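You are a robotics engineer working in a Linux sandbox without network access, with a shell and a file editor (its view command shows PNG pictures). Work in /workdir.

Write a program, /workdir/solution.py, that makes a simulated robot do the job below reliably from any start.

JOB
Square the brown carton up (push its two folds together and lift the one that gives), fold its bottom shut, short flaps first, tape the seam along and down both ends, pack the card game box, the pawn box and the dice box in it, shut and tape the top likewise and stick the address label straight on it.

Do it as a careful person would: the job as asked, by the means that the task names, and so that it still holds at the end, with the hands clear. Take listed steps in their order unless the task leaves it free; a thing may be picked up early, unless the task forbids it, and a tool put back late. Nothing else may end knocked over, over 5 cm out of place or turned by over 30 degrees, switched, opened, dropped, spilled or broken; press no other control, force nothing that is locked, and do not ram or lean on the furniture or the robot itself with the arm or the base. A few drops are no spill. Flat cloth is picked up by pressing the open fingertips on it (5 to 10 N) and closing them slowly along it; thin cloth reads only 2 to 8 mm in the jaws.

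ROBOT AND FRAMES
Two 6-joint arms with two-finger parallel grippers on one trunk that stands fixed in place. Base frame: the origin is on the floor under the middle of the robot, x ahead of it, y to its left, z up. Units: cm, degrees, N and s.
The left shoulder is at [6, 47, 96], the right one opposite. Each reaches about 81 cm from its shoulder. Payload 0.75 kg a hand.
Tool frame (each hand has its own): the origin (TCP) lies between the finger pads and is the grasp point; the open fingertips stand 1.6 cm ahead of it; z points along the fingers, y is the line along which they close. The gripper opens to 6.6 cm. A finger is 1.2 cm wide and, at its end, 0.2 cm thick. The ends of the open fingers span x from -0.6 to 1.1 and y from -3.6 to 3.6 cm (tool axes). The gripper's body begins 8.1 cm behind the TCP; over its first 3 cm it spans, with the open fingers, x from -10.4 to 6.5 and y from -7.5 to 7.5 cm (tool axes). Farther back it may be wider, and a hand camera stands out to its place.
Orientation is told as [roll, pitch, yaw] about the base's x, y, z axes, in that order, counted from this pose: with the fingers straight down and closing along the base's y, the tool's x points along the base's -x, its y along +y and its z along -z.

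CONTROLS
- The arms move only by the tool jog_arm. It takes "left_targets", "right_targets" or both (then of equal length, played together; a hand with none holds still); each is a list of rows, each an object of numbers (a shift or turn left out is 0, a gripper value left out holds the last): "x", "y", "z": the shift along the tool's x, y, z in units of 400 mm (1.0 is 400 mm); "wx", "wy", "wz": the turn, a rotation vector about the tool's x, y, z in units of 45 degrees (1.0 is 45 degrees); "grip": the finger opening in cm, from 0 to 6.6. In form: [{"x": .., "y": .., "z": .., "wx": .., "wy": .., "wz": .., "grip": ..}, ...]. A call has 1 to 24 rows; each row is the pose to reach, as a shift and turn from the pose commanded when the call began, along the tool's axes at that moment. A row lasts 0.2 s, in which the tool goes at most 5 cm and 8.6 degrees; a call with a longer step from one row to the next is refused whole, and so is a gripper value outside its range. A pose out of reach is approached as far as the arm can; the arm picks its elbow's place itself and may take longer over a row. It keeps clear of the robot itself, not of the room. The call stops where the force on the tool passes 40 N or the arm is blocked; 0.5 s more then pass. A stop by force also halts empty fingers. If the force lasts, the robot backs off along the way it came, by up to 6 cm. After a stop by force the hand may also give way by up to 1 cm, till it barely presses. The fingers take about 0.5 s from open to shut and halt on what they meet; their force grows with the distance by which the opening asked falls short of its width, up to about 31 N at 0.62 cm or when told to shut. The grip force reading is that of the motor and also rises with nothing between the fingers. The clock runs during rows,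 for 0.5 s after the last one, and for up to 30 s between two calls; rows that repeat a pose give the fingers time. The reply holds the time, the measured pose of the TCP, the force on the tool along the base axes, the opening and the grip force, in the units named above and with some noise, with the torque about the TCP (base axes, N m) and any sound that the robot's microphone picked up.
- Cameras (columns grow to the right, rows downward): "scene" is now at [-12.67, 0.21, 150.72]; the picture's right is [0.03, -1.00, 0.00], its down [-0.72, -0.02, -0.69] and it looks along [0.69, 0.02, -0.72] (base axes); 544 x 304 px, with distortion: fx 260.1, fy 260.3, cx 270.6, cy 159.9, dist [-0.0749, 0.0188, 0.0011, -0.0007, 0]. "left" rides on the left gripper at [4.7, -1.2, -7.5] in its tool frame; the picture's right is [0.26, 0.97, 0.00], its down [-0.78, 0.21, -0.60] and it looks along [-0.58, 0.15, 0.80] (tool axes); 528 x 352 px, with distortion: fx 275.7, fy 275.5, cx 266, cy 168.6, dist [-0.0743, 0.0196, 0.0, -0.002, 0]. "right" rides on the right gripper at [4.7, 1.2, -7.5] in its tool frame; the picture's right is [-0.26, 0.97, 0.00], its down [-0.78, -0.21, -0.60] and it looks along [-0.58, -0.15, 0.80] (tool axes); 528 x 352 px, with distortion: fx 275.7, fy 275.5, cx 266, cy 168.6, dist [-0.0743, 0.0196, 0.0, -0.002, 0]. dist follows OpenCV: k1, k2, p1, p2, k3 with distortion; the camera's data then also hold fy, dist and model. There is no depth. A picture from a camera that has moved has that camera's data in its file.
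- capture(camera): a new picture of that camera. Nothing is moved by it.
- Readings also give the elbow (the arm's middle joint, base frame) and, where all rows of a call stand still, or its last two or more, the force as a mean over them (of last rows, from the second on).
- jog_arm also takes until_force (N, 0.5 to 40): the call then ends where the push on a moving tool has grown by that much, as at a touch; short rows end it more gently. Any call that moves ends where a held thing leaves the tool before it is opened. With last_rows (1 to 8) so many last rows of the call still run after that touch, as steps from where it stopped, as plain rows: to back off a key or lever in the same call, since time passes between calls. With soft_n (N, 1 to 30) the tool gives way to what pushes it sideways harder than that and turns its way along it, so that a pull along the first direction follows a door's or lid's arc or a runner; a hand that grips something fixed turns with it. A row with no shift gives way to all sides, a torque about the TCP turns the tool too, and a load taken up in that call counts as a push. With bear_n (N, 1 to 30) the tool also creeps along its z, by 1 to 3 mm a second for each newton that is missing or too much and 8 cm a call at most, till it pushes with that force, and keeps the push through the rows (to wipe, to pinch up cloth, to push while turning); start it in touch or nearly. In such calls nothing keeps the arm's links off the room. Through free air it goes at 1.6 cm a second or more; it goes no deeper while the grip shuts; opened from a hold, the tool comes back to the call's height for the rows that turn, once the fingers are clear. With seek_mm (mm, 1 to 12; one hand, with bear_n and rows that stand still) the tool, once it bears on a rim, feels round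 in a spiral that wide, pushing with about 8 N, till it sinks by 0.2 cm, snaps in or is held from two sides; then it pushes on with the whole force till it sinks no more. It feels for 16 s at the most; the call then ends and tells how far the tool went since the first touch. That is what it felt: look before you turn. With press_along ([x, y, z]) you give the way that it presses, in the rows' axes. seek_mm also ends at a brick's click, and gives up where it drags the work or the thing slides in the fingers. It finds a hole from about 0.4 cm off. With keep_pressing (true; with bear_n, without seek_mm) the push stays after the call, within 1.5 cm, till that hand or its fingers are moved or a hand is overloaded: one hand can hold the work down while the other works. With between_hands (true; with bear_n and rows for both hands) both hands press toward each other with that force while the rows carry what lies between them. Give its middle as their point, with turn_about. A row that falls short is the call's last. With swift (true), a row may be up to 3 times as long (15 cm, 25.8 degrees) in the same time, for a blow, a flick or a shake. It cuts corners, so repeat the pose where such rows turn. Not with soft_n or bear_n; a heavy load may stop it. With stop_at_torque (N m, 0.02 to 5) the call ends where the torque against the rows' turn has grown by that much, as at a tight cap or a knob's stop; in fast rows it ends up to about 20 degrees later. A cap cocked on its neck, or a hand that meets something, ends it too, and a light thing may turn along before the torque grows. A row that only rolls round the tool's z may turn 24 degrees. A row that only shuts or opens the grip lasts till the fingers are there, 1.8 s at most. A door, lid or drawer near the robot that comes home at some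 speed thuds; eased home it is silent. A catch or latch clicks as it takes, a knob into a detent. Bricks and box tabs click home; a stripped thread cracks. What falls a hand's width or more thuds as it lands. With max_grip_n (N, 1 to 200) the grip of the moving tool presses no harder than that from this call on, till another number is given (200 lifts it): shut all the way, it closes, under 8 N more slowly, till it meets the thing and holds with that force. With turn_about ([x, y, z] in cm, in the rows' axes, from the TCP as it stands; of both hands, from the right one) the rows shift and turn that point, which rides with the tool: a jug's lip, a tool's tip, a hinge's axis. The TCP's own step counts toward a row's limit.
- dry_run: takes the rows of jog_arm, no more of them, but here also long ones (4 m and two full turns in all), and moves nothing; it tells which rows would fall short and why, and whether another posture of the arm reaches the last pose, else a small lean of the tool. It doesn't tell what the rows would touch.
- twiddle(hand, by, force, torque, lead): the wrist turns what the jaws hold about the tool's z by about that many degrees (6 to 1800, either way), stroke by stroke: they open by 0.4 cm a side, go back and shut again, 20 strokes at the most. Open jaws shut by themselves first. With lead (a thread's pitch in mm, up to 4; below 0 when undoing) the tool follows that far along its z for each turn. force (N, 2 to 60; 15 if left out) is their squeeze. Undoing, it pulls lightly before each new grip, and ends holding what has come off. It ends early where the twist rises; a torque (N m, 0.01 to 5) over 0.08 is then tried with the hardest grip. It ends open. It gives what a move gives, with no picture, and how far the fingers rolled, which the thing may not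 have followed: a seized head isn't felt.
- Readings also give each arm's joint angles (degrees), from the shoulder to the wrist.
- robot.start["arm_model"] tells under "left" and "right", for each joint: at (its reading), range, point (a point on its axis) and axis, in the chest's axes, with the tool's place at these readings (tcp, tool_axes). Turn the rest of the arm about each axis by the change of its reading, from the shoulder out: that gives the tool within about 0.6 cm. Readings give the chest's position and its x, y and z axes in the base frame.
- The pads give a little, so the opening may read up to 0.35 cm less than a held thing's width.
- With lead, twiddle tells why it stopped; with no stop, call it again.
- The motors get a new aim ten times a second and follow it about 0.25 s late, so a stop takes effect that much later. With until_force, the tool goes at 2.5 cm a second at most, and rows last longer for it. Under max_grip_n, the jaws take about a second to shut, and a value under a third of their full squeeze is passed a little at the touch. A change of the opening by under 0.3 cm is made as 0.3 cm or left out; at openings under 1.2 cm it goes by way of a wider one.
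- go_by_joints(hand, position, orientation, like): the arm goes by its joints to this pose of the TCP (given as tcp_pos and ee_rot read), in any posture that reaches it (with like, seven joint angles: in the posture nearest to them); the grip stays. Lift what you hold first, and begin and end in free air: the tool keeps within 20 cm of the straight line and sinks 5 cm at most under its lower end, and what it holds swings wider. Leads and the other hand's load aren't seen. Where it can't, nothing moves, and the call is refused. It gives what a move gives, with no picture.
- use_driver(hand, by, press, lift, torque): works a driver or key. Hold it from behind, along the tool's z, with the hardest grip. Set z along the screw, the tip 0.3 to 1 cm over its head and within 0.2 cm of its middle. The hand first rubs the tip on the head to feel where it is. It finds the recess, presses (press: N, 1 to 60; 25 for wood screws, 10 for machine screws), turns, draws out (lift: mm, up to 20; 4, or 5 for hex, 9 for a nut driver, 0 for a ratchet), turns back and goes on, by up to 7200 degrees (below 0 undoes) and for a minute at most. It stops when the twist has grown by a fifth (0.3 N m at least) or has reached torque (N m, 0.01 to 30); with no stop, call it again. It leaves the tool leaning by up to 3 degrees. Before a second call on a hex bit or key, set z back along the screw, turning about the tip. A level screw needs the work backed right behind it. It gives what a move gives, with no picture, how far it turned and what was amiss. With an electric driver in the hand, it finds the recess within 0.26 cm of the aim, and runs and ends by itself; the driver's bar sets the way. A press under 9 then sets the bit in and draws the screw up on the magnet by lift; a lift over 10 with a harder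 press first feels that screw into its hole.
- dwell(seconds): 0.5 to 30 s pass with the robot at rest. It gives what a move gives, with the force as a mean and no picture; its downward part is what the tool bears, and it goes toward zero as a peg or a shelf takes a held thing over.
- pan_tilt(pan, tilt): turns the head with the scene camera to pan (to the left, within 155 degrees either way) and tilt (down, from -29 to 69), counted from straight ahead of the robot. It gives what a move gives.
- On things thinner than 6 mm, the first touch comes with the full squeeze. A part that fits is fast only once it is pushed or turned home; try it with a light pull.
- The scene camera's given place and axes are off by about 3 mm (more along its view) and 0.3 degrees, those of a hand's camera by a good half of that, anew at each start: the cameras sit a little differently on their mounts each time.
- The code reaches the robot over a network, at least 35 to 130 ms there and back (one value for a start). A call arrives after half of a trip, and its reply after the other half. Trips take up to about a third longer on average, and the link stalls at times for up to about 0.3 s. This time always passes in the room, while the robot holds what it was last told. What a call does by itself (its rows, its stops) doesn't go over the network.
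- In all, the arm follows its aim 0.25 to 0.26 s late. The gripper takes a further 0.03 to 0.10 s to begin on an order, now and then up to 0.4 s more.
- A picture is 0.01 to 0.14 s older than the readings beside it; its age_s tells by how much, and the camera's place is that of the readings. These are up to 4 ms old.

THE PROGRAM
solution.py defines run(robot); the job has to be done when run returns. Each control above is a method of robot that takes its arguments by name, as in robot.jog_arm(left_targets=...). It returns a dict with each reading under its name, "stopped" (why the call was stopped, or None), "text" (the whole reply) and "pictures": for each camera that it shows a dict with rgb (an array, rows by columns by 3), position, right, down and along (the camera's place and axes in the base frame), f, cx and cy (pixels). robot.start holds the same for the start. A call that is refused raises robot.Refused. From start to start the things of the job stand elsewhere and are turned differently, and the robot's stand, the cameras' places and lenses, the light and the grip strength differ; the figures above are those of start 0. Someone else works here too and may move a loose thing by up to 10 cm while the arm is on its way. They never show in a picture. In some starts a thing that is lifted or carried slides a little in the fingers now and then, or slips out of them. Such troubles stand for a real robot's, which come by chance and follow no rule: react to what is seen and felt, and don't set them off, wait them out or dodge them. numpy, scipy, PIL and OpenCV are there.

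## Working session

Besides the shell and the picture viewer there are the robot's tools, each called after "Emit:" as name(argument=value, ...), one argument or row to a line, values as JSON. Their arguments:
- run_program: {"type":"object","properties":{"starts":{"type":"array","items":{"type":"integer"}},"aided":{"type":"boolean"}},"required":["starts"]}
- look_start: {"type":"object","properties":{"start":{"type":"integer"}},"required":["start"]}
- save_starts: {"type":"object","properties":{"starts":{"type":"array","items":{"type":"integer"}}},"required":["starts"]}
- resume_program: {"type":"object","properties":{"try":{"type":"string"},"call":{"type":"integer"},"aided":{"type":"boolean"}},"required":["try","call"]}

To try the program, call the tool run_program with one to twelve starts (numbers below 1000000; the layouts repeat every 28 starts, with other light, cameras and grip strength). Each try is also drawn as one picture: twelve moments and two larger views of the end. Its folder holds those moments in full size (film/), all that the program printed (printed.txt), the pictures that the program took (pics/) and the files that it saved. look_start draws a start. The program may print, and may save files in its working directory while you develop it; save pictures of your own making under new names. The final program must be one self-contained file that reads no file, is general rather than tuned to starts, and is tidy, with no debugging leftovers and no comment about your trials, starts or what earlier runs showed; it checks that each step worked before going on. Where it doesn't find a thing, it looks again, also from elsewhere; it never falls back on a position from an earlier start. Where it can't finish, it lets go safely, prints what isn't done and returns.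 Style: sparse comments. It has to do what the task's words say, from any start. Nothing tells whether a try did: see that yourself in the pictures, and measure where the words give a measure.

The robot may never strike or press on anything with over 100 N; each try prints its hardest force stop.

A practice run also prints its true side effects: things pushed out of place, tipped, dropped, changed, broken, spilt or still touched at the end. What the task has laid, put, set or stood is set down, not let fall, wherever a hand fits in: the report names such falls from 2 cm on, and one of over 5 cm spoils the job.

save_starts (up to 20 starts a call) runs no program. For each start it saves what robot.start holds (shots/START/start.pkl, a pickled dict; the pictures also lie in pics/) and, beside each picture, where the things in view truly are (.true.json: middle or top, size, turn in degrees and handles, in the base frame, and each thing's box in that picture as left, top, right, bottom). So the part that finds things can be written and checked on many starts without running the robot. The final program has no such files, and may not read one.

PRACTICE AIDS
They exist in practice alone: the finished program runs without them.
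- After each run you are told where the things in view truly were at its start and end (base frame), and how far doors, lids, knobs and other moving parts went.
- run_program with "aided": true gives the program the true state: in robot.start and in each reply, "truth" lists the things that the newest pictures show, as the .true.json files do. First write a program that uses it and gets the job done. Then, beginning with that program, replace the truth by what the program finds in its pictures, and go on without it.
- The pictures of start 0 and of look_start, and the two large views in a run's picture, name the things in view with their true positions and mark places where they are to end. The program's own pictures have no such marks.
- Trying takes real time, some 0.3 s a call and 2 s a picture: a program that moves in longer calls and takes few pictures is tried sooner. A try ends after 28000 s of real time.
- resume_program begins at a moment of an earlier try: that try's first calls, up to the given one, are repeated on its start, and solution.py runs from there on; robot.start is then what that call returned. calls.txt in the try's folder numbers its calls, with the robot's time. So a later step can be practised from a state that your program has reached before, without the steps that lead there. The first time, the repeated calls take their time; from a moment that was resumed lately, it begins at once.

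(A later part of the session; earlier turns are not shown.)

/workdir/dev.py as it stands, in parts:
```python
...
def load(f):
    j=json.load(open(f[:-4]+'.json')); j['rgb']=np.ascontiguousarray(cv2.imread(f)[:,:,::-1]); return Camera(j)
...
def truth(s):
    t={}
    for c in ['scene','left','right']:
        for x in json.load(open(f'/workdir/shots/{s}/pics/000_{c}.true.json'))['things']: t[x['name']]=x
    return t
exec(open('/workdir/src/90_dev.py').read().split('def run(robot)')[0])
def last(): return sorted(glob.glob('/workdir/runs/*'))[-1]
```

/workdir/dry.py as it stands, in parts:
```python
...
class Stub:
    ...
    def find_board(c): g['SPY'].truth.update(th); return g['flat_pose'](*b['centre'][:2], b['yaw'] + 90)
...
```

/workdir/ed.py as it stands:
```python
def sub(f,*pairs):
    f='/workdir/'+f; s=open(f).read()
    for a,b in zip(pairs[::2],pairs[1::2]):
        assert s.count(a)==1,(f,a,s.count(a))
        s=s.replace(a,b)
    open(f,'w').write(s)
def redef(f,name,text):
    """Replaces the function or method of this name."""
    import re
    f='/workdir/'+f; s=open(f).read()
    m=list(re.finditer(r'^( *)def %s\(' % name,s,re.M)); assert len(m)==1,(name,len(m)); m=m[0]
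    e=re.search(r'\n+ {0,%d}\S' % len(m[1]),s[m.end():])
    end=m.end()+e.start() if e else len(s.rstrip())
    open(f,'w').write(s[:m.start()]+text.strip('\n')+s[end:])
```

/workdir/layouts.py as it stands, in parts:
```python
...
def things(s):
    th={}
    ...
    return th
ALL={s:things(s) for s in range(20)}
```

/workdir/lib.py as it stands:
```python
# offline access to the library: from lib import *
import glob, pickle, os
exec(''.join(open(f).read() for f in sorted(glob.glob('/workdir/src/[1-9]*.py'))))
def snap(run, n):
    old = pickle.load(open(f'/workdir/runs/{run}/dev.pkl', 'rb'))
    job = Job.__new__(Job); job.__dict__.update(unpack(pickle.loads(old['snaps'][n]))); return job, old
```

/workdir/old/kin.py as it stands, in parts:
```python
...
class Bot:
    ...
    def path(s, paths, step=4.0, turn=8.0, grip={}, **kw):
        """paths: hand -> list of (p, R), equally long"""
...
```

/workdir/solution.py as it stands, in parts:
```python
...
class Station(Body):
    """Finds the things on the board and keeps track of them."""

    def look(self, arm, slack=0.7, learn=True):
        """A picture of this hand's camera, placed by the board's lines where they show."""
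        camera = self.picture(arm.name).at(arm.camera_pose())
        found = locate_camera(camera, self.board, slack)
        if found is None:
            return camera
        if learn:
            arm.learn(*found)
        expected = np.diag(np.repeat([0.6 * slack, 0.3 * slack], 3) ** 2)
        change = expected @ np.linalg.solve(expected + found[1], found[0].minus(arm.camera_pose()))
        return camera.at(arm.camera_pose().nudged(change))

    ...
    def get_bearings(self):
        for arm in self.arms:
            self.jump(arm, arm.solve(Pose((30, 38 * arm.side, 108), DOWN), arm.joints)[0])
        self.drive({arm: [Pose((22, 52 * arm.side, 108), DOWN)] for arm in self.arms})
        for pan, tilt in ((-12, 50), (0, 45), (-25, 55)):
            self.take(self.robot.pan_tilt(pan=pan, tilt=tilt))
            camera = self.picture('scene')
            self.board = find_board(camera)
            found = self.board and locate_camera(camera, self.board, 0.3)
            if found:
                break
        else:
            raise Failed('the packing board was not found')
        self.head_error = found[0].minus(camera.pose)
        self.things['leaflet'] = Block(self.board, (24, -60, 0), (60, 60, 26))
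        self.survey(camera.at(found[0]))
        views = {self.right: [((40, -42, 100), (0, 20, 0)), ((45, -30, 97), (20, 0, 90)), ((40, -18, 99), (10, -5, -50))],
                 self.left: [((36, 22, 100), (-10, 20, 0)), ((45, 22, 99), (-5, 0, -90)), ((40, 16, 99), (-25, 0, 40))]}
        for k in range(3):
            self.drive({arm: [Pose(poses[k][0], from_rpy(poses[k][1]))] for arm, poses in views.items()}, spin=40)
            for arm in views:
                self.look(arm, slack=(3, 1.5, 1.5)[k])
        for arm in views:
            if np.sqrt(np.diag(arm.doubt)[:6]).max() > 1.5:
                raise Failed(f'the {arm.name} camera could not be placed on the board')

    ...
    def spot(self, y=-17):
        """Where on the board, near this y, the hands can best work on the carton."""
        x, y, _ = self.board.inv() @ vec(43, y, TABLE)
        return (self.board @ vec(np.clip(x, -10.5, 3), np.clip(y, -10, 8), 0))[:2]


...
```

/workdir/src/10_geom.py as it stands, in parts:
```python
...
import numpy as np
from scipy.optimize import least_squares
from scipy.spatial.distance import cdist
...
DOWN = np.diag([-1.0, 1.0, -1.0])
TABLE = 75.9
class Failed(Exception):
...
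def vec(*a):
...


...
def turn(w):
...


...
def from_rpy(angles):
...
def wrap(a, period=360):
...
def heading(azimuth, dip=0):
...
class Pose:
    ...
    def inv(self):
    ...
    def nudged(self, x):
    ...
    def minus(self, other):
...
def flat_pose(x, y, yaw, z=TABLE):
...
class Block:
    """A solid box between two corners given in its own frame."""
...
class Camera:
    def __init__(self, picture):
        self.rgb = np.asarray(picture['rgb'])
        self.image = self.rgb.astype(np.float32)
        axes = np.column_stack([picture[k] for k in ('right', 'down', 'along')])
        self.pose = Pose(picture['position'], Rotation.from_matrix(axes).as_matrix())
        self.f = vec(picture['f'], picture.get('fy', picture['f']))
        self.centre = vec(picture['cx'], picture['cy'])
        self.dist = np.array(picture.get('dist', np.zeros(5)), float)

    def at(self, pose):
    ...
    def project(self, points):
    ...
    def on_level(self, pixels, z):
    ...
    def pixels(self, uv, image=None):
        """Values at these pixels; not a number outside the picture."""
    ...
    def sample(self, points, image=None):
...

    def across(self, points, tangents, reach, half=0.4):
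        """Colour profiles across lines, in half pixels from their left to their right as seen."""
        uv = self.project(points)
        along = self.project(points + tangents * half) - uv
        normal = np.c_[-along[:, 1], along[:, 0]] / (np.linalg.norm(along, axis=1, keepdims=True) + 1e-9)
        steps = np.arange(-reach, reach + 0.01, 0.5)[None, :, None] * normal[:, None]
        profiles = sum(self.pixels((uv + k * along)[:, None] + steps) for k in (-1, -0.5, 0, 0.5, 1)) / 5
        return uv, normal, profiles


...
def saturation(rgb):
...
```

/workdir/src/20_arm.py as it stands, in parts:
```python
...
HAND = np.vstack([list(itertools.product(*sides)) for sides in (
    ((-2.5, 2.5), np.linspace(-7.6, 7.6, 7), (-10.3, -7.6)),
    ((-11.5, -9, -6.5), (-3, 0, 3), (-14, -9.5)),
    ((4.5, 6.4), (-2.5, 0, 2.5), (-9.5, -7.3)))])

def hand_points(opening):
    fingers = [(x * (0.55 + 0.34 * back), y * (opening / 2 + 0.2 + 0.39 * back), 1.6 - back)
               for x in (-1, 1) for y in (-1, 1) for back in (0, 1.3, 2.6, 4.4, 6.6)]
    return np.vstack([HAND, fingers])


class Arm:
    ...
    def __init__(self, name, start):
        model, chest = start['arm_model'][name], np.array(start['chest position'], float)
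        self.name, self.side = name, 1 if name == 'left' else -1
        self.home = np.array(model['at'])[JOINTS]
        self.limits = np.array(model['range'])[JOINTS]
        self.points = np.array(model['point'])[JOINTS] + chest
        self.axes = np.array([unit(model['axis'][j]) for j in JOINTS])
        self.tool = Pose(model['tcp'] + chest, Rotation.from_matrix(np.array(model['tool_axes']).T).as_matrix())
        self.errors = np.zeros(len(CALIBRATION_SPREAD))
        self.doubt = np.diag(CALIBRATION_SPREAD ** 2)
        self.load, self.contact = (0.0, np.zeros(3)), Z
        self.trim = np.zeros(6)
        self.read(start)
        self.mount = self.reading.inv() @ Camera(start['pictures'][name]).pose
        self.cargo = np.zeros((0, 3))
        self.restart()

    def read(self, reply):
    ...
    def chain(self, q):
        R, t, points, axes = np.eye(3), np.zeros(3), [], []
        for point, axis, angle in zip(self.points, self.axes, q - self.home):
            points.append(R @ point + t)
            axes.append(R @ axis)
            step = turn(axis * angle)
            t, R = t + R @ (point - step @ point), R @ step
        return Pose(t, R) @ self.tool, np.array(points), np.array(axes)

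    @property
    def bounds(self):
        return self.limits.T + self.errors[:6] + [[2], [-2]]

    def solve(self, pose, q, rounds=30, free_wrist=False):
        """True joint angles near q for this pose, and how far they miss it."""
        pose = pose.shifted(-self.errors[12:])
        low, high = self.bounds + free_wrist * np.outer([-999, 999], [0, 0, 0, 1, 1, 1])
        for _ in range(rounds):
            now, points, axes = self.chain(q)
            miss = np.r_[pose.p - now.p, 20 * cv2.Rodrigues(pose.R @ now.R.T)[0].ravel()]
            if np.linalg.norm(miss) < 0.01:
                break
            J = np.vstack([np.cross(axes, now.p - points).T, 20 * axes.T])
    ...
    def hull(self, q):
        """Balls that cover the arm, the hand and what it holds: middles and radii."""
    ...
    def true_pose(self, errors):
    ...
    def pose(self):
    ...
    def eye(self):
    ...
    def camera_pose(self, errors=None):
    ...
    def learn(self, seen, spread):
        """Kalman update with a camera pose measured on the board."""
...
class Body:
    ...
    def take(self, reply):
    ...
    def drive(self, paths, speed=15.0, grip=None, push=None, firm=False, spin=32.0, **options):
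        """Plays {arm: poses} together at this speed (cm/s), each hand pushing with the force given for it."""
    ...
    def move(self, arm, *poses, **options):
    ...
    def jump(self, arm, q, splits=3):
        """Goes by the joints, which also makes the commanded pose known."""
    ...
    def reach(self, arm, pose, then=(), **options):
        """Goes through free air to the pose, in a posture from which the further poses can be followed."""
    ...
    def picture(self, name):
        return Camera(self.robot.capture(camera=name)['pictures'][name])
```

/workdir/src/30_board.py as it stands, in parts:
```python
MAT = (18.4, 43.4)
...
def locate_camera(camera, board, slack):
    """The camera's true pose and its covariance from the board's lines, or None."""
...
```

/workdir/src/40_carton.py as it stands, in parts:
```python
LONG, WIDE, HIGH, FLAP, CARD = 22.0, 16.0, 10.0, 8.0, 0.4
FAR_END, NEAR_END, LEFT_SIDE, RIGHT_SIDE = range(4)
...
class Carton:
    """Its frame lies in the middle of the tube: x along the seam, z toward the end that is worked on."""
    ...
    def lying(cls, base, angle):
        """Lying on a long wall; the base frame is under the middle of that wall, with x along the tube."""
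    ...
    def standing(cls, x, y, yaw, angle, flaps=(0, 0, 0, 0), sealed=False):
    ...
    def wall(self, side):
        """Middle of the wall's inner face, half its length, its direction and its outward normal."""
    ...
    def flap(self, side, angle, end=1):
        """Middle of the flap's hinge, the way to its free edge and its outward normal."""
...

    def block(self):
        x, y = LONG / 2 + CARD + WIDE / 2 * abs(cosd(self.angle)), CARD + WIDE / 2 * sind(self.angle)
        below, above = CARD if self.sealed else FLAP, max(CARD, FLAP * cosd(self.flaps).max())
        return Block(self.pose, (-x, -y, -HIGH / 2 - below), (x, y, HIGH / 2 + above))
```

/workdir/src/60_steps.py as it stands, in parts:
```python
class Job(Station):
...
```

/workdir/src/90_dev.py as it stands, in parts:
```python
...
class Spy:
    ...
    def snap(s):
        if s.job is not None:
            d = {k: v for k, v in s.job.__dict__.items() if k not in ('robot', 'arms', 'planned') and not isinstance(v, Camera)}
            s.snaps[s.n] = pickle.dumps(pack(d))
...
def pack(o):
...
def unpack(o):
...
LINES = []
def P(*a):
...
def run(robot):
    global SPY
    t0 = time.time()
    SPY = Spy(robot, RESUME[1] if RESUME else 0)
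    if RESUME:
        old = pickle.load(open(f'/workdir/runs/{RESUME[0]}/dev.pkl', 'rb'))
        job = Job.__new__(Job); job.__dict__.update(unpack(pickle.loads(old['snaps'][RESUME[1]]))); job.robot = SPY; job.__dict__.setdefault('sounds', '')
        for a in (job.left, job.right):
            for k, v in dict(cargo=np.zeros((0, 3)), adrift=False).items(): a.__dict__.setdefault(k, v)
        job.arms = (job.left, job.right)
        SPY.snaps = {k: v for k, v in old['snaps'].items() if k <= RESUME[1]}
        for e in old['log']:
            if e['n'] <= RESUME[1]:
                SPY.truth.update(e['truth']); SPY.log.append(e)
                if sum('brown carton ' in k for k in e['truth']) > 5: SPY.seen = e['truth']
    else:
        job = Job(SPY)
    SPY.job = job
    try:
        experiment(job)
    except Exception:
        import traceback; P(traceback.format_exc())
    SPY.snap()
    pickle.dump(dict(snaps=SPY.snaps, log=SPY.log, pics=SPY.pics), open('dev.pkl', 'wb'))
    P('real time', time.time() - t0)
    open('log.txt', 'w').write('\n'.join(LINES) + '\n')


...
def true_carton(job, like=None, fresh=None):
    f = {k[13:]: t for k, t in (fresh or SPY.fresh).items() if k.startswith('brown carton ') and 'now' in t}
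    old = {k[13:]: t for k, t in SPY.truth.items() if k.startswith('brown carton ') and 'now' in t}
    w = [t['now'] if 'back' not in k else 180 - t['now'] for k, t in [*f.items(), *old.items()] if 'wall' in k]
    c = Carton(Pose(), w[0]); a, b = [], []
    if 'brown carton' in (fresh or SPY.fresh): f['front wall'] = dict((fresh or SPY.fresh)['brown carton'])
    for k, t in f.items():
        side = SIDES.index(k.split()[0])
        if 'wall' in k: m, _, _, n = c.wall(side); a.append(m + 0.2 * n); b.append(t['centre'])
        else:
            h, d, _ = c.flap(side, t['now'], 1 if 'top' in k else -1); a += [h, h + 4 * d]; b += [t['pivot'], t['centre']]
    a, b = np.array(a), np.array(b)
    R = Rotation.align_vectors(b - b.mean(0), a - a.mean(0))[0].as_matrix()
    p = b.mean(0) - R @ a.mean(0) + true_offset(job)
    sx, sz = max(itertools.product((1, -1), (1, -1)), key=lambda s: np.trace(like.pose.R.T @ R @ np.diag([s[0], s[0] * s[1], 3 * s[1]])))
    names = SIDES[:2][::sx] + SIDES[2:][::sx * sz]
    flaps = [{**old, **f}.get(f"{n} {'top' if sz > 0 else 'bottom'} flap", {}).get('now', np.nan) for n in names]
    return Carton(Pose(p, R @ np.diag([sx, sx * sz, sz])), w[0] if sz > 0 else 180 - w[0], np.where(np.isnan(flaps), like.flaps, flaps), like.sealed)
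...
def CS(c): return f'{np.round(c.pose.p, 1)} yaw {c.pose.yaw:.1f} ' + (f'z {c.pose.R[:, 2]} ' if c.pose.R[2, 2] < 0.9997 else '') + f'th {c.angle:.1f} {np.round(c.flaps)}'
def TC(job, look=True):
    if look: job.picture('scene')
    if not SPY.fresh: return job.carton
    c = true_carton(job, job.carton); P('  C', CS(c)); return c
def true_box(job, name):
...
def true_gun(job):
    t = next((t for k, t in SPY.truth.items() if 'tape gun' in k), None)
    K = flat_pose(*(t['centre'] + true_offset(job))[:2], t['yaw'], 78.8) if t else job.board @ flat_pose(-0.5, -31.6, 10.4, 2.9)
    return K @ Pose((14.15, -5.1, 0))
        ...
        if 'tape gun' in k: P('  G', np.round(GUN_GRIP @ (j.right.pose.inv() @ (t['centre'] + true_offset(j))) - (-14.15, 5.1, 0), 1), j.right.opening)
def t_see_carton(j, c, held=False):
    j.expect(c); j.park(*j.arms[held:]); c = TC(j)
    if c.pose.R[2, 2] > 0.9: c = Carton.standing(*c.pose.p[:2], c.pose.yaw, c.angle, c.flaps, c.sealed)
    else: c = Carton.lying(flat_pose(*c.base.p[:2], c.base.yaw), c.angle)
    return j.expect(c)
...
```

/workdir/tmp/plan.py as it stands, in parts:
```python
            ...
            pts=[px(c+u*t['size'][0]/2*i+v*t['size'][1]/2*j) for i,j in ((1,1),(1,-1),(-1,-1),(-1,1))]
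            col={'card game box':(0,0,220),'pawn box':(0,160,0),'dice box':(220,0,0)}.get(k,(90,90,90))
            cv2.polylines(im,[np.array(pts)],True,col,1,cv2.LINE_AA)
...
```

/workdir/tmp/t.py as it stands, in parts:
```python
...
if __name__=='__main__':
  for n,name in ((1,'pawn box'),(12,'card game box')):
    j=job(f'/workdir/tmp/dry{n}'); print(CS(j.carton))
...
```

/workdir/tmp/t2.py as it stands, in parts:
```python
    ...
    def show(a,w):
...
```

View /workdir/tmp/m.png

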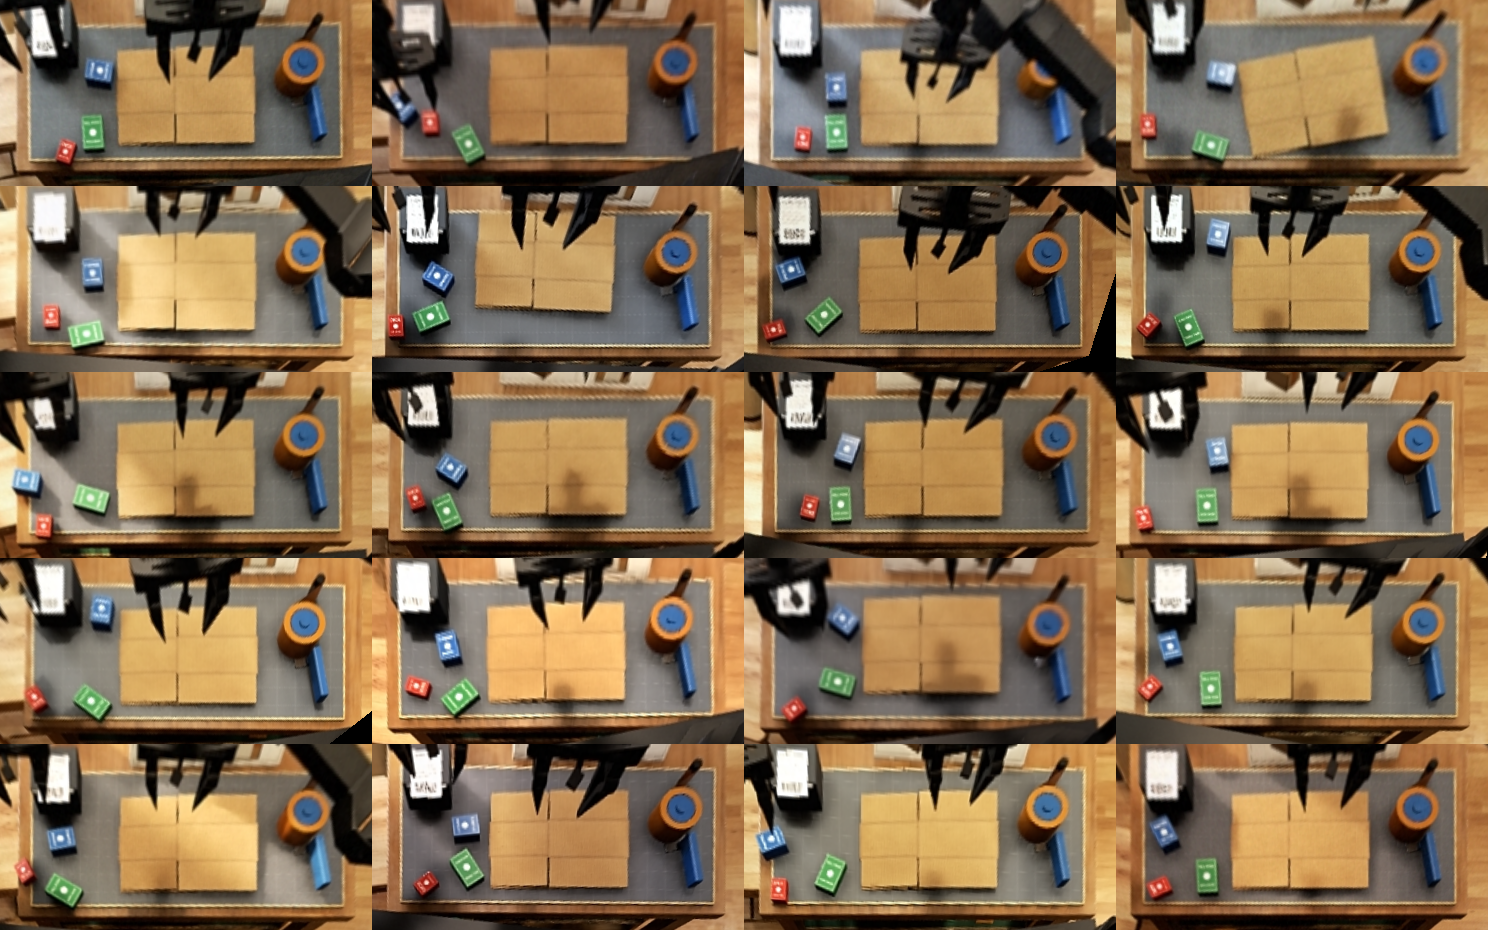

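```bash
cd /workdir && cat > src/35_sight.py <<'E'


def likeness(camera, colour, grey):
    """For each pixel, from -1 to 1, whether it has this colour; grey is the mat's colour in this camera."""
    red, green, blue = np.moveaxis(np.log((cv2.GaussianBlur(camera.image, (0, 0), 0.5) + 10) / (grey + 10)), -1, 0)
    warm, yellow = red - green, green - blue
    lead = {'green': lambda: np.minimum(-warm - 0.14, yellow),
            'blue': lambda: np.minimum(blue - red - 0.2, -2 * yellow - 0.08),
            'red': lambda: np.minimum(warm - 0.27, warm - 1.3 * yellow - 0.15),
            'brown': lambda: np.minimum(yellow + warm / 2 - 0.25, 2 * warm + 0.1),
            'white': lambda: np.minimum(green - 0.25, 1.0 - 3 * np.hypot(warm, yellow)) / 3}[colour]()
    return np.clip(lead / 0.12, -1, 1).astype(np.float32)


def parallelogram(corner, a, b):
    return np.array([corner, corner + a, corner + a + b, corner + b])


def box_faces(low, high):
    sides = np.diag(vec(*high) - low)
    return np.array([parallelogram(low + far * sides[k], sides[k - 1], sides[k - 2]) for k in range(3) for far in (0, 1)])


def in_view(eye, points, faces):
    """Which of the points no face hides."""
    a, b = faces[:, 1] - faces[:, 0], faces[:, 3] - faces[:, 0]
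    frames = np.linalg.inv(np.stack([a, b, np.cross(a, b)], 1))
    start, rays = (eye - faces[:, :1]) @ frames, (points - eye) @ frames
    part = -start[..., 2] / (rays[..., 2] + 1e-9)
    hits = np.abs(start[..., :2] + part[..., None] * rays[..., :2] - 0.5).max(-1) < 0.495
    return ~(hits & (part > 0) & ((1 - part) * np.linalg.norm(points - eye, axis=1) > 0.7)).any(0)


class Sight:
    """Judges how well a shape of one colour agrees with a picture.

    A shape is a set of four-sided faces and, for each of their edges, how plainly it should show."""
    FINE = 3

    def __init__(self, camera, evidence, hidden):
        self.camera = camera
        self.evidence = cv2.resize(evidence * ~hidden, None, fx=self.FINE, fy=self.FINE)
        self.tones = cv2.GaussianBlur(np.log(camera.image + 25), (0, 0), 0.5)
        self.tones[hidden] = np.nan

    def cover(self, faces, margin=0):
        """The shape's silhouette and the evidence round it."""
        uv, size = (self.camera.project(faces) + 0.5) * self.FINE - 0.5, np.array(self.evidence.shape[::-1])
        low = np.clip(uv.min((0, 1)).astype(int) - margin, 0, size - 1)
        high = np.clip(uv.max((0, 1)).astype(int) + margin + 2, low + 1, size)
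        mask = np.zeros((high - low)[::-1], np.uint8)
        for face in np.round((uv - low) * 16).astype(np.int32):
            cv2.fillConvexPoly(mask, face, 1, shift=4)
        return mask, self.evidence[low[1]:high[1], low[0]:high[0]]

    def edges(self, faces, weights):
        """Length in pixels and strength, from 0 to 1, of the pieces of edge that are in view."""
        starts, runs = faces[weights > 0], (np.roll(faces, -1, 1) - faces)[weights > 0]
        points = (starts[:, None] + runs[:, None] * np.linspace(0.07, 0.93, 8)[:, None]).reshape(-1, 3)
        uv = self.camera.project(points)
        along = np.repeat(uv[7::8] - uv[::8], 8, 0) / 7
        length = np.linalg.norm(along, axis=1) + 1e-6
        normal = 0.8 * along[:, ::-1] * (1, -1) / length[:, None]
        step = np.linalg.norm(np.subtract(*self.camera.pixels([uv + normal, uv - normal], self.tones)), axis=1)
        shown = in_view(self.camera.pose.p, points, faces) & ~np.isnan(step)
        return (length * np.repeat(weights[weights > 0], 8))[shown], step[shown] / (step[shown] + 0.3)

    def score(self, faces, weights):
        mask, evidence = self.cover(faces)
        length, strength = self.edges(faces, weights)
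        return cv2.mean(evidence, mask)[0] * cv2.countNonZero(mask) / self.FINE ** 2 + 2.5 * length @ (strength - 0.15)

    def fit(self, shape, x, steps, rounds=2):
        """The values near x for which shape(x) agrees best."""
        for k in range(rounds):
            simplex = np.vstack([x, x + np.diag(steps) * (-0.4) ** k])
            x = minimize(lambda x: -self.score(*shape(x)), x, method='Nelder-Mead',
                         options=dict(initial_simplex=simplex, xatol=0.1, fatol=1.0, maxfev=45 * len(x))).x
        return x

    def search(self, shape, guesses, steps, keep=4):
        guesses = sorted(guesses, key=lambda x: -self.score(*shape(x)))[:keep]
        best = max((self.fit(shape, vec(*x), steps, 1) for x in guesses), key=lambda x: self.score(*shape(x)))
        return self.fit(shape, best, vec(*steps) / 2)

    def quality(self, faces):
        """How much more of the colour there is inside the shape than just outside; 0 if it is mostly hidden."""
        centimetre = self.FINE * self.camera.f[0] / np.linalg.norm(faces.mean((0, 1)) - self.camera.pose.p)
        mask, evidence = self.cover(faces, int(1.5 * centimetre))
        away = cv2.distanceTransform(1 - mask, cv2.DIST_L2, 3) / centimetre
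        inside, outside = (evidence[part & (evidence != 0)] > 0 for part in (mask > 0, (away > 0.5) & (away < 1.4)))
        if len(inside) < max(0.4 * mask.sum(), 10 * centimetre ** 2) or not len(outside):
            return 0.0
        return inside.mean() - outside.mean()

    def blobs(self, z, least):
        """Middles, on this level, of the patches of the colour that have at least so many pixels."""
        mask = cv2.morphologyEx((self.evidence > 0).astype(np.uint8), cv2.MORPH_CLOSE, np.ones((7, 7), np.uint8))
        _, _, stats, middles = cv2.connectedComponentsWithStats(mask)
        middles = middles[1:][stats[1:, cv2.CC_STAT_AREA] > least * self.FINE ** 2]
        return self.camera.on_level((middles + 0.5) / self.FINE - 0.5, z) if len(middles) else np.zeros((0, 3))
E
python3 - <<'E'
from ed import *
sub('src/10_geom.py','import least_squares','import least_squares, minimize')
sub('src/40_carton.py','''    def block(self):''','''    def shape(self):
        faces, weights = [], []
        for side, angle in enumerate(self.flaps):
            (_, half, along, normal), (hinge, way, _) = self.wall(side), self.flap(side, angle)
            span, corner = along * (2 * half + CARD), hinge - along * (half + CARD / 2)
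            foot = -Z * (hinge[2] + HIGH / 2 + (CARD / 2 if self.sealed else FLAP))
            covered = side < LEFT_SIDE and min(self.flaps[2:]) > 70
            faces += [parallelogram(corner + normal * CARD / 4, span, foot), parallelogram(corner, span, way * FLAP)]
            weights += [(min(abs(angle) / 30, 1), 0.5, 1, 0.5), vec(0, 0.6, side < LEFT_SIDE or angle < 84, 0.6) * (not covered)]
        return self.pose @ np.array(faces), np.array(weights)

    def block(self):''')
E
python3 - <<'E'
import pickle,sys
sys.path.insert(0,'/workdir')
for r in ('007','020','021','023','027','032','037','044','056','057','059','060','061','062'):
    d=pickle.load(open(f'/workdir/runs/{r}_start0/dev.pkl','rb')); print(r,[(k,v[0][0]) for k,v in d.get('pics',{}).items()].__len__(), end='; ')
E
```

```text
007 8; 020 5; 021 3; 023 7; 027 17; 032 11; 037 18; 044 13; 056 5; 057 12; 059 15; 060 17; 061 10; 062 10; 
```

```bash
cd /workdir && cat > src/50_station.py <<'E'


BOXES = {'card game box': vec(9.0, 5.6, 2.2), 'pawn box': vec(7.0, 5.2, 3.0), 'dice box': vec(5.8, 4.0, 2.0)}
COLOURS = {'tape gun': 'blue', 'label': 'white', 'card game box': 'green', 'pawn box': 'blue', 'dice box': 'red',
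           'carton': 'brown'}
# For each rigid thing: how high its frame lies over the board, and its corners in that frame.
BOUNDS = {'tape gun': (2.9, (-29.5, -1.2, -2.9), (1.2, 11.4, 2.7)), 'label': (7.5, (-5.7, -3.8, -0.05), (5.7, 3.8, 0)),
          **{name: (0, size * (-0.5, -0.5, 0), size * (0.5, 0.5, 1)) for name, size in BOXES.items()}}


def coloured_shape(name):
    """Faces and edge weights of the part of a thing that has its colour: of the gun, the handle and the hub."""
    if name != 'tape gun':
        return box_faces(*BOUNDS[name][1:]), np.full((6, 4), 0.25 if name == 'label' else 0.5)
    hub = [vec(-10.5, 6, 2.6) + 3.7 * np.array([0 * X, *(heading(a + b) for b in (0, 22.5, 45))]) for a in range(0, 360, 45)]
    return np.vstack([box_faces((-29.5, 2.1, -1.6), (-16.5, 4.6, 1.6)), hub]), np.array([[0.5] * 4] * 6 + [[0, 1, 1, 0]] * 8)


class Station(Body):
    """Finds the things on the board and keeps track of them."""

    def look(self, arm, slack=0.7, learn=True):
        """A picture of this hand's camera, placed by the board's lines where they show."""
        camera = self.picture(arm.name).at(arm.camera_pose())
        found = locate_camera(camera, self.board, slack)
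        if found is None:
            return camera
        if learn:
            arm.learn(*found)
        expected = np.diag(np.repeat([0.6 * slack, 0.3 * slack], 3) ** 2)
        change = expected @ np.linalg.solve(expected + found[1], found[0].minus(arm.camera_pose()))
        return camera.at(arm.camera_pose().nudged(change))

    def overview(self):
        camera = self.picture('scene')
        return camera.at(camera.pose.nudged(self.head_error))

    def park(self, *arms):
        for arm in arms:
            pose = Pose((24, 52 * arm.side, 108), DOWN)
            if np.linalg.norm(pose.p - arm.goal.p) > 2:
                self.reach(arm, pose)

    def views(self, arms):
        """Pictures of the board, from the head and then from the hands that are free to move."""
        self.park(*arms)
        yield self.overview()
        yield self.overview()
        for arm in arms:
            for y in (28, 8) if arm is self.left else (-42, -18):
                self.reach(arm, Pose((30, y, 112), DOWN), grip=6.6)
                yield self.look(arm)
            self.park(arm)

    def get_bearings(self):
        for arm in self.arms:
            self.jump(arm, arm.solve(Pose((30, 38 * arm.side, 108), DOWN), arm.joints)[0])
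        self.park(*self.arms)
        for pan, tilt in ((-12, 50), (0, 45), (-25, 55)):
            self.take(self.robot.pan_tilt(pan=pan, tilt=tilt))
            camera = self.picture('scene')
            self.board = find_board(camera)
            found = self.board and locate_camera(camera, self.board, 0.3)
            if found:
                break
        else:
            raise Failed('the packing board was not found')
        self.head_error, self.backdrop = found[0].minus(camera.pose), camera.at(found[0])
        self.things['leaflet'] = Block(self.board, (24, -60, 0), (60, 60, 26))
        views = {self.right: [((40, -42, 100), (0, 20, 0)), ((45, -30, 97), (20, 0, 90)), ((40, -18, 99), (10, -5, -50))],
                 self.left: [((36, 22, 100), (-10, 20, 0)), ((45, 22, 99), (-5, 0, -90)), ((40, 16, 99), (-25, 0, 40))]}
        for k in range(3):
            self.drive({arm: [Pose(poses[k][0], from_rpy(poses[k][1]))] for arm, poses in views.items()}, spin=40)
            for arm in views:
                self.look(arm, slack=(3, 1.5, 1.5)[k])
        for arm in views:
            if np.sqrt(np.diag(arm.doubt)[:6]).max() > 1.5:
                raise Failed(f'the {arm.name} camera could not be placed on the board')

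    def hidden(self, camera, names):
        """The pixels that the robot or these things may cover."""
        solids = [self.things[name].points() for name in names if name in self.things]
        for arm in self.arms:
            if camera.name == arm.name:
                solids += [arm.pose @ finger_points(arm.opening, side, 0.15) for side in (-1, 1)]
            elif camera.name == 'scene':
                points, radii = arm.hull(arm.joints + arm.errors[:6])
                solids += [arm.pose @ HAND, *(arm.pose @ finger_points(arm.opening, side, 0.5) for side in (-1, 1))]
                solids += [middle + 5 * np.vstack([camera.pose.R.T, -camera.pose.R.T]) for middle in points[radii > 0]]
        return camera.covered(solids)

    def sight(self, camera, name):
        mat = self.board @ (np.random.default_rng(0).uniform(-1, 1, (3000, 3)) * (*MAT, 0))
        colours = np.nan_to_num(camera.sample(mat))
        colours = colours[(saturation(colours) < 0.3) & (colours.min(1) > 40)]
        grey = np.median(colours, 0) if len(colours) > 20 else np.full(3, 110.0)
        evidence = likeness(camera, COLOURS[name], grey)
        if name == 'carton':
            others = ['tape gun', *BOXES]
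            if camera.name == 'scene':
                # Wood is brown too, so beside the mat only what has changed counts.
                change = cv2.GaussianBlur(np.log((camera.image + 10) / (self.backdrop.image + 10)), (0, 0), 0.7)
                change = np.linalg.norm(change - np.median(change, (0, 1)), axis=-1)
                wood = likeness(self.backdrop, 'brown', grey) > -0.5
                wood &= ~camera.covered([Block(self.board, (-MAT[0], -MAT[1], 0), (*MAT, 0)).points()])
                evidence[wood] = np.minimum(evidence, np.clip(4 * change - 0.8, -0.5, 0.5))[wood]
        else:
            others = {'tape gun': ['pawn box'], 'pawn box': ['tape gun']}.get(name, [])
        return Sight(camera, evidence, self.hidden(camera, others))

    def note(self, name, pose):
        self.things[name] = Block(pose, *BOUNDS[name][1:])
        if name == 'label':
            self.things['feeder'] = Block(pose, (-3.4, -6, -7.5), (8.6, 6, 0))

    def locate(self, camera, name, near=None):
        """The pose of a thing that lies on the board, near a given one or anywhere; None if it doesn't show."""
        sight, (faces, weights), z = self.sight(camera, name), coloured_shape(name), TABLE + BOUNDS[name][0]

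        def shape(x):
            return flat_pose(*x, z) @ faces, weights

        if near:
            groups = [[(*near.p[:2], near.yaw)]]
        else:
            middle = faces[:6].mean((0, 1))
            groups = [[(*(p - turn(Z * yaw) @ middle)[:2], yaw) for yaw in range(-90, 270 if name == 'tape gun' else 90, 10)]
                      for p in sight.blobs(z + middle[2], 40) if (np.abs(self.board.inv() @ p)[:2] < np.add(MAT, 8)).all()]
        fits = [sight.search(shape, guesses, (0.7, 0.7, 7), 2) for guesses in groups]
        quality, x = max(((sight.quality(shape(x)[0]), x) for x in fits), key=lambda fit: fit[0], default=(0, None))
        self.seen = quality, sight, x is not None and shape(x) #dev
        return flat_pose(*x, z) if quality > 0.45 else None

    def find(self, name, arms=None, camera=None):
        for camera in itertools.chain([camera] if camera else [], self.views(self.arms if arms is None else arms)):
            pose = self.locate(camera, name)
            if pose:
                TP(self, name, pose) #dev
                return self.note(name, pose)
        raise Failed(f'the {name} was not found')

    def expect(self, carton):
        self.carton, self.things['carton'] = carton, carton.block()
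        return carton

    def locate_carton(self, camera, like, anywhere):
        """The carton, lying or standing as the given one does; None if it doesn't show."""
        sight, flaps = self.sight(camera, 'carton'), like.flaps.copy()
        frame, steps = like.pose if like.upright else like.base, vec(1, 1, 4, 5)

        def made(x):
            if like.upright:
                return Carton.standing(*x[:3], np.clip(x[3], 45, 135), flaps, like.sealed)
            return Carton.lying(flat_pose(*x[:3]), np.clip(x[3], 2, 135))

        def shape(x):
            return made(x).shape()

        def flap_score(side, angle):
            flaps[side] = angle
            return sight.score(*shape(x)) - 0.05 * abs(angle - like.flaps[side])

        x = vec(*frame.p[:2], frame.yaw, like.angle)
        if anywhere:
            angles = (like.angle,) if like.upright else (4, 30, 55, 80)
            guesses = [(*(self.board @ vec(a, b, 0))[:2], frame.yaw + yaw, angle) for a in range(-12, 13, 3)
                       for b in range(-21, 25, 3) for yaw in range(-45, 46, 15) for angle in angles]
        else:
            guesses = x + np.array(list(itertools.product((-1, 0, 1), repeat=4))) * steps * 1.2
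        x = sight.search(shape, guesses, steps * (1 + anywhere))
        for _ in range(2 * like.upright):
            for side in range(4):
                flaps[side] = max(range(-9, 112, 3), key=lambda angle: flap_score(side, angle))
            x = sight.fit(shape, x, steps / 2)
        self.seen = sight.quality(shape(x)[0]), sight, shape(x) #dev
        return made(x) if sight.quality(shape(x)[0]) > 0.7 else None

    def see_carton(self, like, arms=None):
        self.expect(like)
        for camera in self.views(self.arms if arms is None else arms):
            carton = self.locate_carton(camera, like, False) or self.locate_carton(camera, like, True)
            if carton:
                TS(self, carton) #dev
                return self.expect(carton)
        raise Failed('the carton was not found')

    def survey(self):
        camera = next(self.views(self.arms))
        for name in BOUNDS:
            self.find(name, camera=camera)
        self.see_carton(Carton.lying(self.board, 4))

    def spot(self, y=-17):
        """Where on the board, near this y, the hands can best work on the carton."""
        x, y, _ = self.board.inv() @ vec(43, y, TABLE)
        return (self.board @ vec(np.clip(x, -10.5, 3), np.clip(y, -10, 8), 0))[:2]
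E
python3 - <<'E'
from ed import *
sub('src/40_carton.py','''    @property
    def base(self):''','''    @property
    def upright(self):
        return self.pose.R[2, 2] > 0.7

    @property
    def base(self):''')
sub('src/10_geom.py','''    def __init__(self, picture):
        self.rgb = np.asarray(picture['rgb'])
        self.image = self.rgb.astype(np.float32)
''','''    def __init__(self, name, picture):
        self.name, self.image = name, np.asarray(picture['rgb'], np.float32)
''','''    def across(self,''','''    def covered(self, solids):
        """The pixels of these convex solids, each given by its corners."""
        mask = np.zeros(self.image.shape[:2], np.uint8)
        for corners in solids:
            if ((corners - self.pose.p) @ self.pose.R[:, 2]).min() > 0.5:
                cv2.fillConvexPoly(mask, cv2.convexHull(np.round(self.project(corners)).astype(np.int32)), 1)
        return mask > 0

    def across(self,''')
redef('src/20_arm.py','hand_points','''
def finger_points(opening, side, spare=0.0):
    return np.array([(x * (0.55 + 0.34 * back + spare), side * (opening / 2 + y), 1.6 - back + spare) for x in (-1, 1)
                     for back in (0, 1.3, 2.6, 4.4, 6.6) for y in (0.07 * back - spare, 0.2 + 0.39 * back + spare)])


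def hand_points(opening):
    return np.vstack([HAND, finger_points(opening, -1)[1::2], finger_points(opening, 1)[1::2]])
''')
sub('src/20_arm.py',"Camera(start['pictures'][name])","Camera(name, start['pictures'][name])","Camera(self.robot.capture(camera=name)","Camera(name, self.robot.capture(camera=name)")
s=open('src/90_dev.py').read()
s=s[:s.index('def t_see_carton(')]+'''def true_pose(j, name):
    if name == 'tape gun': return true_gun(j)
    p = true_box(j, 'address label' if name == 'label' else name); return p
def TP(j, name, pose):
    full = next((k for k in SPY.truth if name in k and 'feeder' not in k), None)
    if not full: return P('  see', name, pose.p[:2], round(pose.yaw), f'q{j.seen[0]:.2f}')
    d = pose.minus(true_pose(j, name)); P('  see', name, f'q{j.seen[0]:.2f} err', np.round(d[3:5], 1), round(wrap(d[2], 180)), '' if full in SPY.fresh else '(old)')
def TS(j, c):
    try:
        t = true_carton(j, c); d = c.pose.minus(t.pose); e = f'err {np.round(d[3:5], 1)} {d[2]:.1f} th{c.angle - t.angle:+.0f} {np.round(c.flaps - t.flaps)}'
    except Exception: e = ''
    P('  see', CS(c), f'q{j.seen[0]:.2f}', e)
def draw(seen, size=330, evidence=False):
    q, sight, shape = seen; cam = sight.camera
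    if not shape: return cv2.resize(cam.image.astype(np.uint8), (size, size))
    uv = cam.project(shape[0]); c = (uv.max((0, 1)) + uv.min((0, 1))) / 2; k = size / (np.ptp(uv, axis=(0, 1)).max() * 1.25 + 10)
    im = cam.image
    if evidence: im = im * 0.4 + (cv2.resize(sight.evidence, im.shape[1::-1])[..., None] + 1) * 75
    im = cv2.warpAffine(im, np.c_[np.eye(2) * k, size / 2 - k * c], (size, size), flags=cv2.INTER_CUBIC).clip(0, 255).astype(np.uint8)
    for f, w in zip(*shape):
        for i in range(4):
            pts = np.linspace(f[i], f[(i + 1) % 4], 14)
            for p in cam.project(pts)[in_view(cam.pose.p, pts, shape[0]) & (w[i] > 0)]: cv2.circle(im, tuple(np.round((p - c) * k + size / 2).astype(int).tolist()), 1, (0, 255, 255), -1)
    cv2.putText(im, f'{q:.2f}', (3, 14), 0, 0.5, (255, 255, 0), 1); return im
def sheet(tiles, cols=5, name='/workdir/tmp/m.png'):
    tiles = tiles + [0 * tiles[0]] * (-len(tiles) % cols)
    cv2.imwrite(name, np.vstack([np.hstack(tiles[i:i + cols]) for i in range(0, len(tiles), cols)])[..., ::-1])
'''
s=s.replace(" and not isinstance(v, Camera)}"," and k != 'seen' and not isinstance(v, Camera)}")
s=s.replace("    R = Rotation.align_vectors","    assert len(a) > 3\n    R = Rotation.align_vectors")
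s=s.replace("    c = true_carton(job, job.carton); P('  C', CS(c)); return c","    try: c = true_carton(job, job.carton); P('  C', CS(c)); return c\n    except Exception: P('  C?')")
s=s.replace("        job.arms = (job.left, job.right)\n","        job.arms = (job.left, job.right)\n        if 'backdrop' in old: job.backdrop = unpack(old['backdrop'])\n")
s=s.replace("pics=SPY.pics)","pics=SPY.pics, backdrop=pack(getattr(job, 'backdrop', None)))")
open('src/90_dev.py','w').write(s)
open('lib.py','w').write('''# offline access to the library: from lib import *
import glob, pickle, os, functools
exec(''.join(open(f).read() for f in sorted(glob.glob('/workdir/src/[1-9]*.py'))))
@functools.lru_cache(4)
def load(run): return pickle.load(open(glob.glob(f'/workdir/runs/{run}*')[0] + '/dev.pkl', 'rb'))
class SPY: n = 0; truth = {}; fresh = {}
def snap(run, n):
    """The job as it was after call n, and that call's picture if any."""
    old = load(run)
    j = Job.__new__(Job); j.__dict__.update(unpack(pickle.loads(old['snaps'][n]))); j.arms = (j.left, j.right)
    for a in j.arms: a.__dict__.setdefault('cargo', np.zeros((0, 3)))
    j.__dict__.setdefault('things', {})
    if old.get('backdrop'): j.backdrop = unpack(old['backdrop'])
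    else:
        src = old if 5 in old['pics'] else load('007'); c = Camera(*src['pics'][min(src['pics'])]); j.backdrop = c.at(c.pose.nudged(j.head_error))
    SPY.truth = {}; SPY.n = n
    for e in old['log']:
        if e['n'] <= n: SPY.truth.update(e['truth']); SPY.fresh = e['truth']
    cam = None
    if n in old['pics']:
        cam = Camera(*old['pics'][n]); cam = cam.at(cam.pose.nudged(j.head_error) if cam.name == 'scene' else getattr(j, cam.name).camera_pose())
    return j, cam
def flush(): print('\\n'.join(re.sub(r' +', ' ', l) for l in LINES)); LINES.clear()
''')
E
cat > tmp/c.py <<'E'
import sys,time; sys.path.insert(0,'/workdir')
from lib import *
from layouts import ALL
tiles=[]; errs={}
for n in range(20):
    s=pickle.load(open(f'/workdir/shots/{n}/start.pkl','rb')); th=ALL[n]
    class R: start=s
    j=Job(R); cam=Camera('scene',s['pictures']['scene']); j.board=find_board(cam); f=locate_camera(cam,j.board,0.3); cam=j.backdrop=cam.at(f[0]); SPY.truth=SPY.fresh=th; t0=time.time(); line=f'{n}:'
    for name in BOUNDS:
        p=j.locate(cam,name)
        if p: j.note(name,p); d=p.minus(true_pose(j,name)); errs.setdefault(name,[]).append((d[3],d[4],wrap(d[2],180))); line+=f' q{j.seen[0]:.2f} {d[3]:+.1f}{d[4]:+.1f}{wrap(d[2],180):+3.0f}|'
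        else: line+=f' q{j.seen[0]:.2f}    none    |'
        if n in (0,8,14): tiles.append(draw(j.seen,260))
    c=j.locate_carton(cam,Carton.lying(j.board,4),True)
    if n in (0,8,14): tiles.append(draw(j.seen,260))
    if c: t=true_carton(j,c,th); d=c.base.minus(t.base); line+=f' q{j.seen[0]:.2f} {d[3]:+.1f}{d[4]:+.1f}{d[2]:+3.0f} th{c.angle:.0f}'
    print(line,round(time.time()-t0))
for k,v in errs.items(): print(k,np.median(v,0).round(2),np.std(v,0).round(2))
sheet(tiles,6)
E
python3 tmp/c.py
```

```text
0: q0.90 +0.1+0.7 +2| q0.76 +2.3-56.9-67| q0.95 -0.0+0.1 +1| q0.95 +0.3+0.0 +1| q0.96 -0.2+0.0 -1| q0.99 -0.3-0.1 -0 th2 5
1: q0.89 -0.2-0.3 -1| q0.91 +0.9-0.2 +1| q0.96 -0.1+0.2 +1| q0.91 +0.3-0.4-16| q0.95 -0.1+0.3 +1| q0.98 -0.6+0.3 -1 th6 4
2: q0.98 -0.1-1.1 -3| q0.40    none    | q0.97 +0.0-0.1 -1| q0.90 +0.2+0.1 -1| q0.92 -0.1-0.1 -3| q0.99 +0.0-0.3 -1 th2 4
3: q0.89 -0.0-0.2 -0| q0.92 -2.0-1.2-84| q0.92 -0.3+0.2 -0| q0.69 +0.1+0.2 +3| q0.93 -0.4-0.0 +1| q0.98 -0.1-0.2 -1 th4 4
4: q0.92 +0.0+0.3 +1| q0.98 +0.2+0.2 -0| q0.89 -0.1+0.1 -1| q0.94 +0.2+0.3 -1| q0.92 -0.1+0.1 -1| q0.98 -0.1-0.0 -0 th2 4
5: q0.92 -0.0-0.0 -0| q0.93 -0.1+0.1 +0| q0.92 +0.0+0.1 +1| q0.93 +0.2+0.0 -1| q0.96 -0.1+0.0 -1| q0.98 -0.0-0.1 -0 th2 4
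6: q0.92 -0.1-0.1 -1| q0.98 +0.1+0.1 -0| q0.95 -0.1-0.0 +0| q0.81 +0.1-0.1 -8| q0.96 -0.1+0.0 +0| q0.98 -0.2-0.0 -1 th3 4
7: q0.92 +0.0-0.2 -0| q0.97 -0.3+0.1 +0| q0.93 -0.1-0.1 -0| q0.92 +0.1+0.1 +0| q0.95 -0.4-0.2 -0| q0.98 -0.3-0.1 +0 th2 4
8: q0.92 +0.1-0.1 -0| q0.69 +7.1-58.0-19| q0.91 -0.0-0.1 +1| q0.81 -0.2-0.0 +4| q0.87 -0.2-0.1 +1| q0.98 -0.2-0.1 +0 th2 4Traceback (most recent call last):
  File "/workdir/tmp/c.py", line 8, in <module>
    j=Job(R); cam=Camera('scene',s['pictures']['scene']); j.board=find_board(cam); f=locate_camera(cam,j.board,0.3); cam=j.backdrop=cam.at(f[0]); SPY.truth=SPY.fresh=th; t0=time.time(); line=f'{n}:'
                                                                                                                                           ~^^^
TypeError: 'NoneType' object is not subscriptable
```

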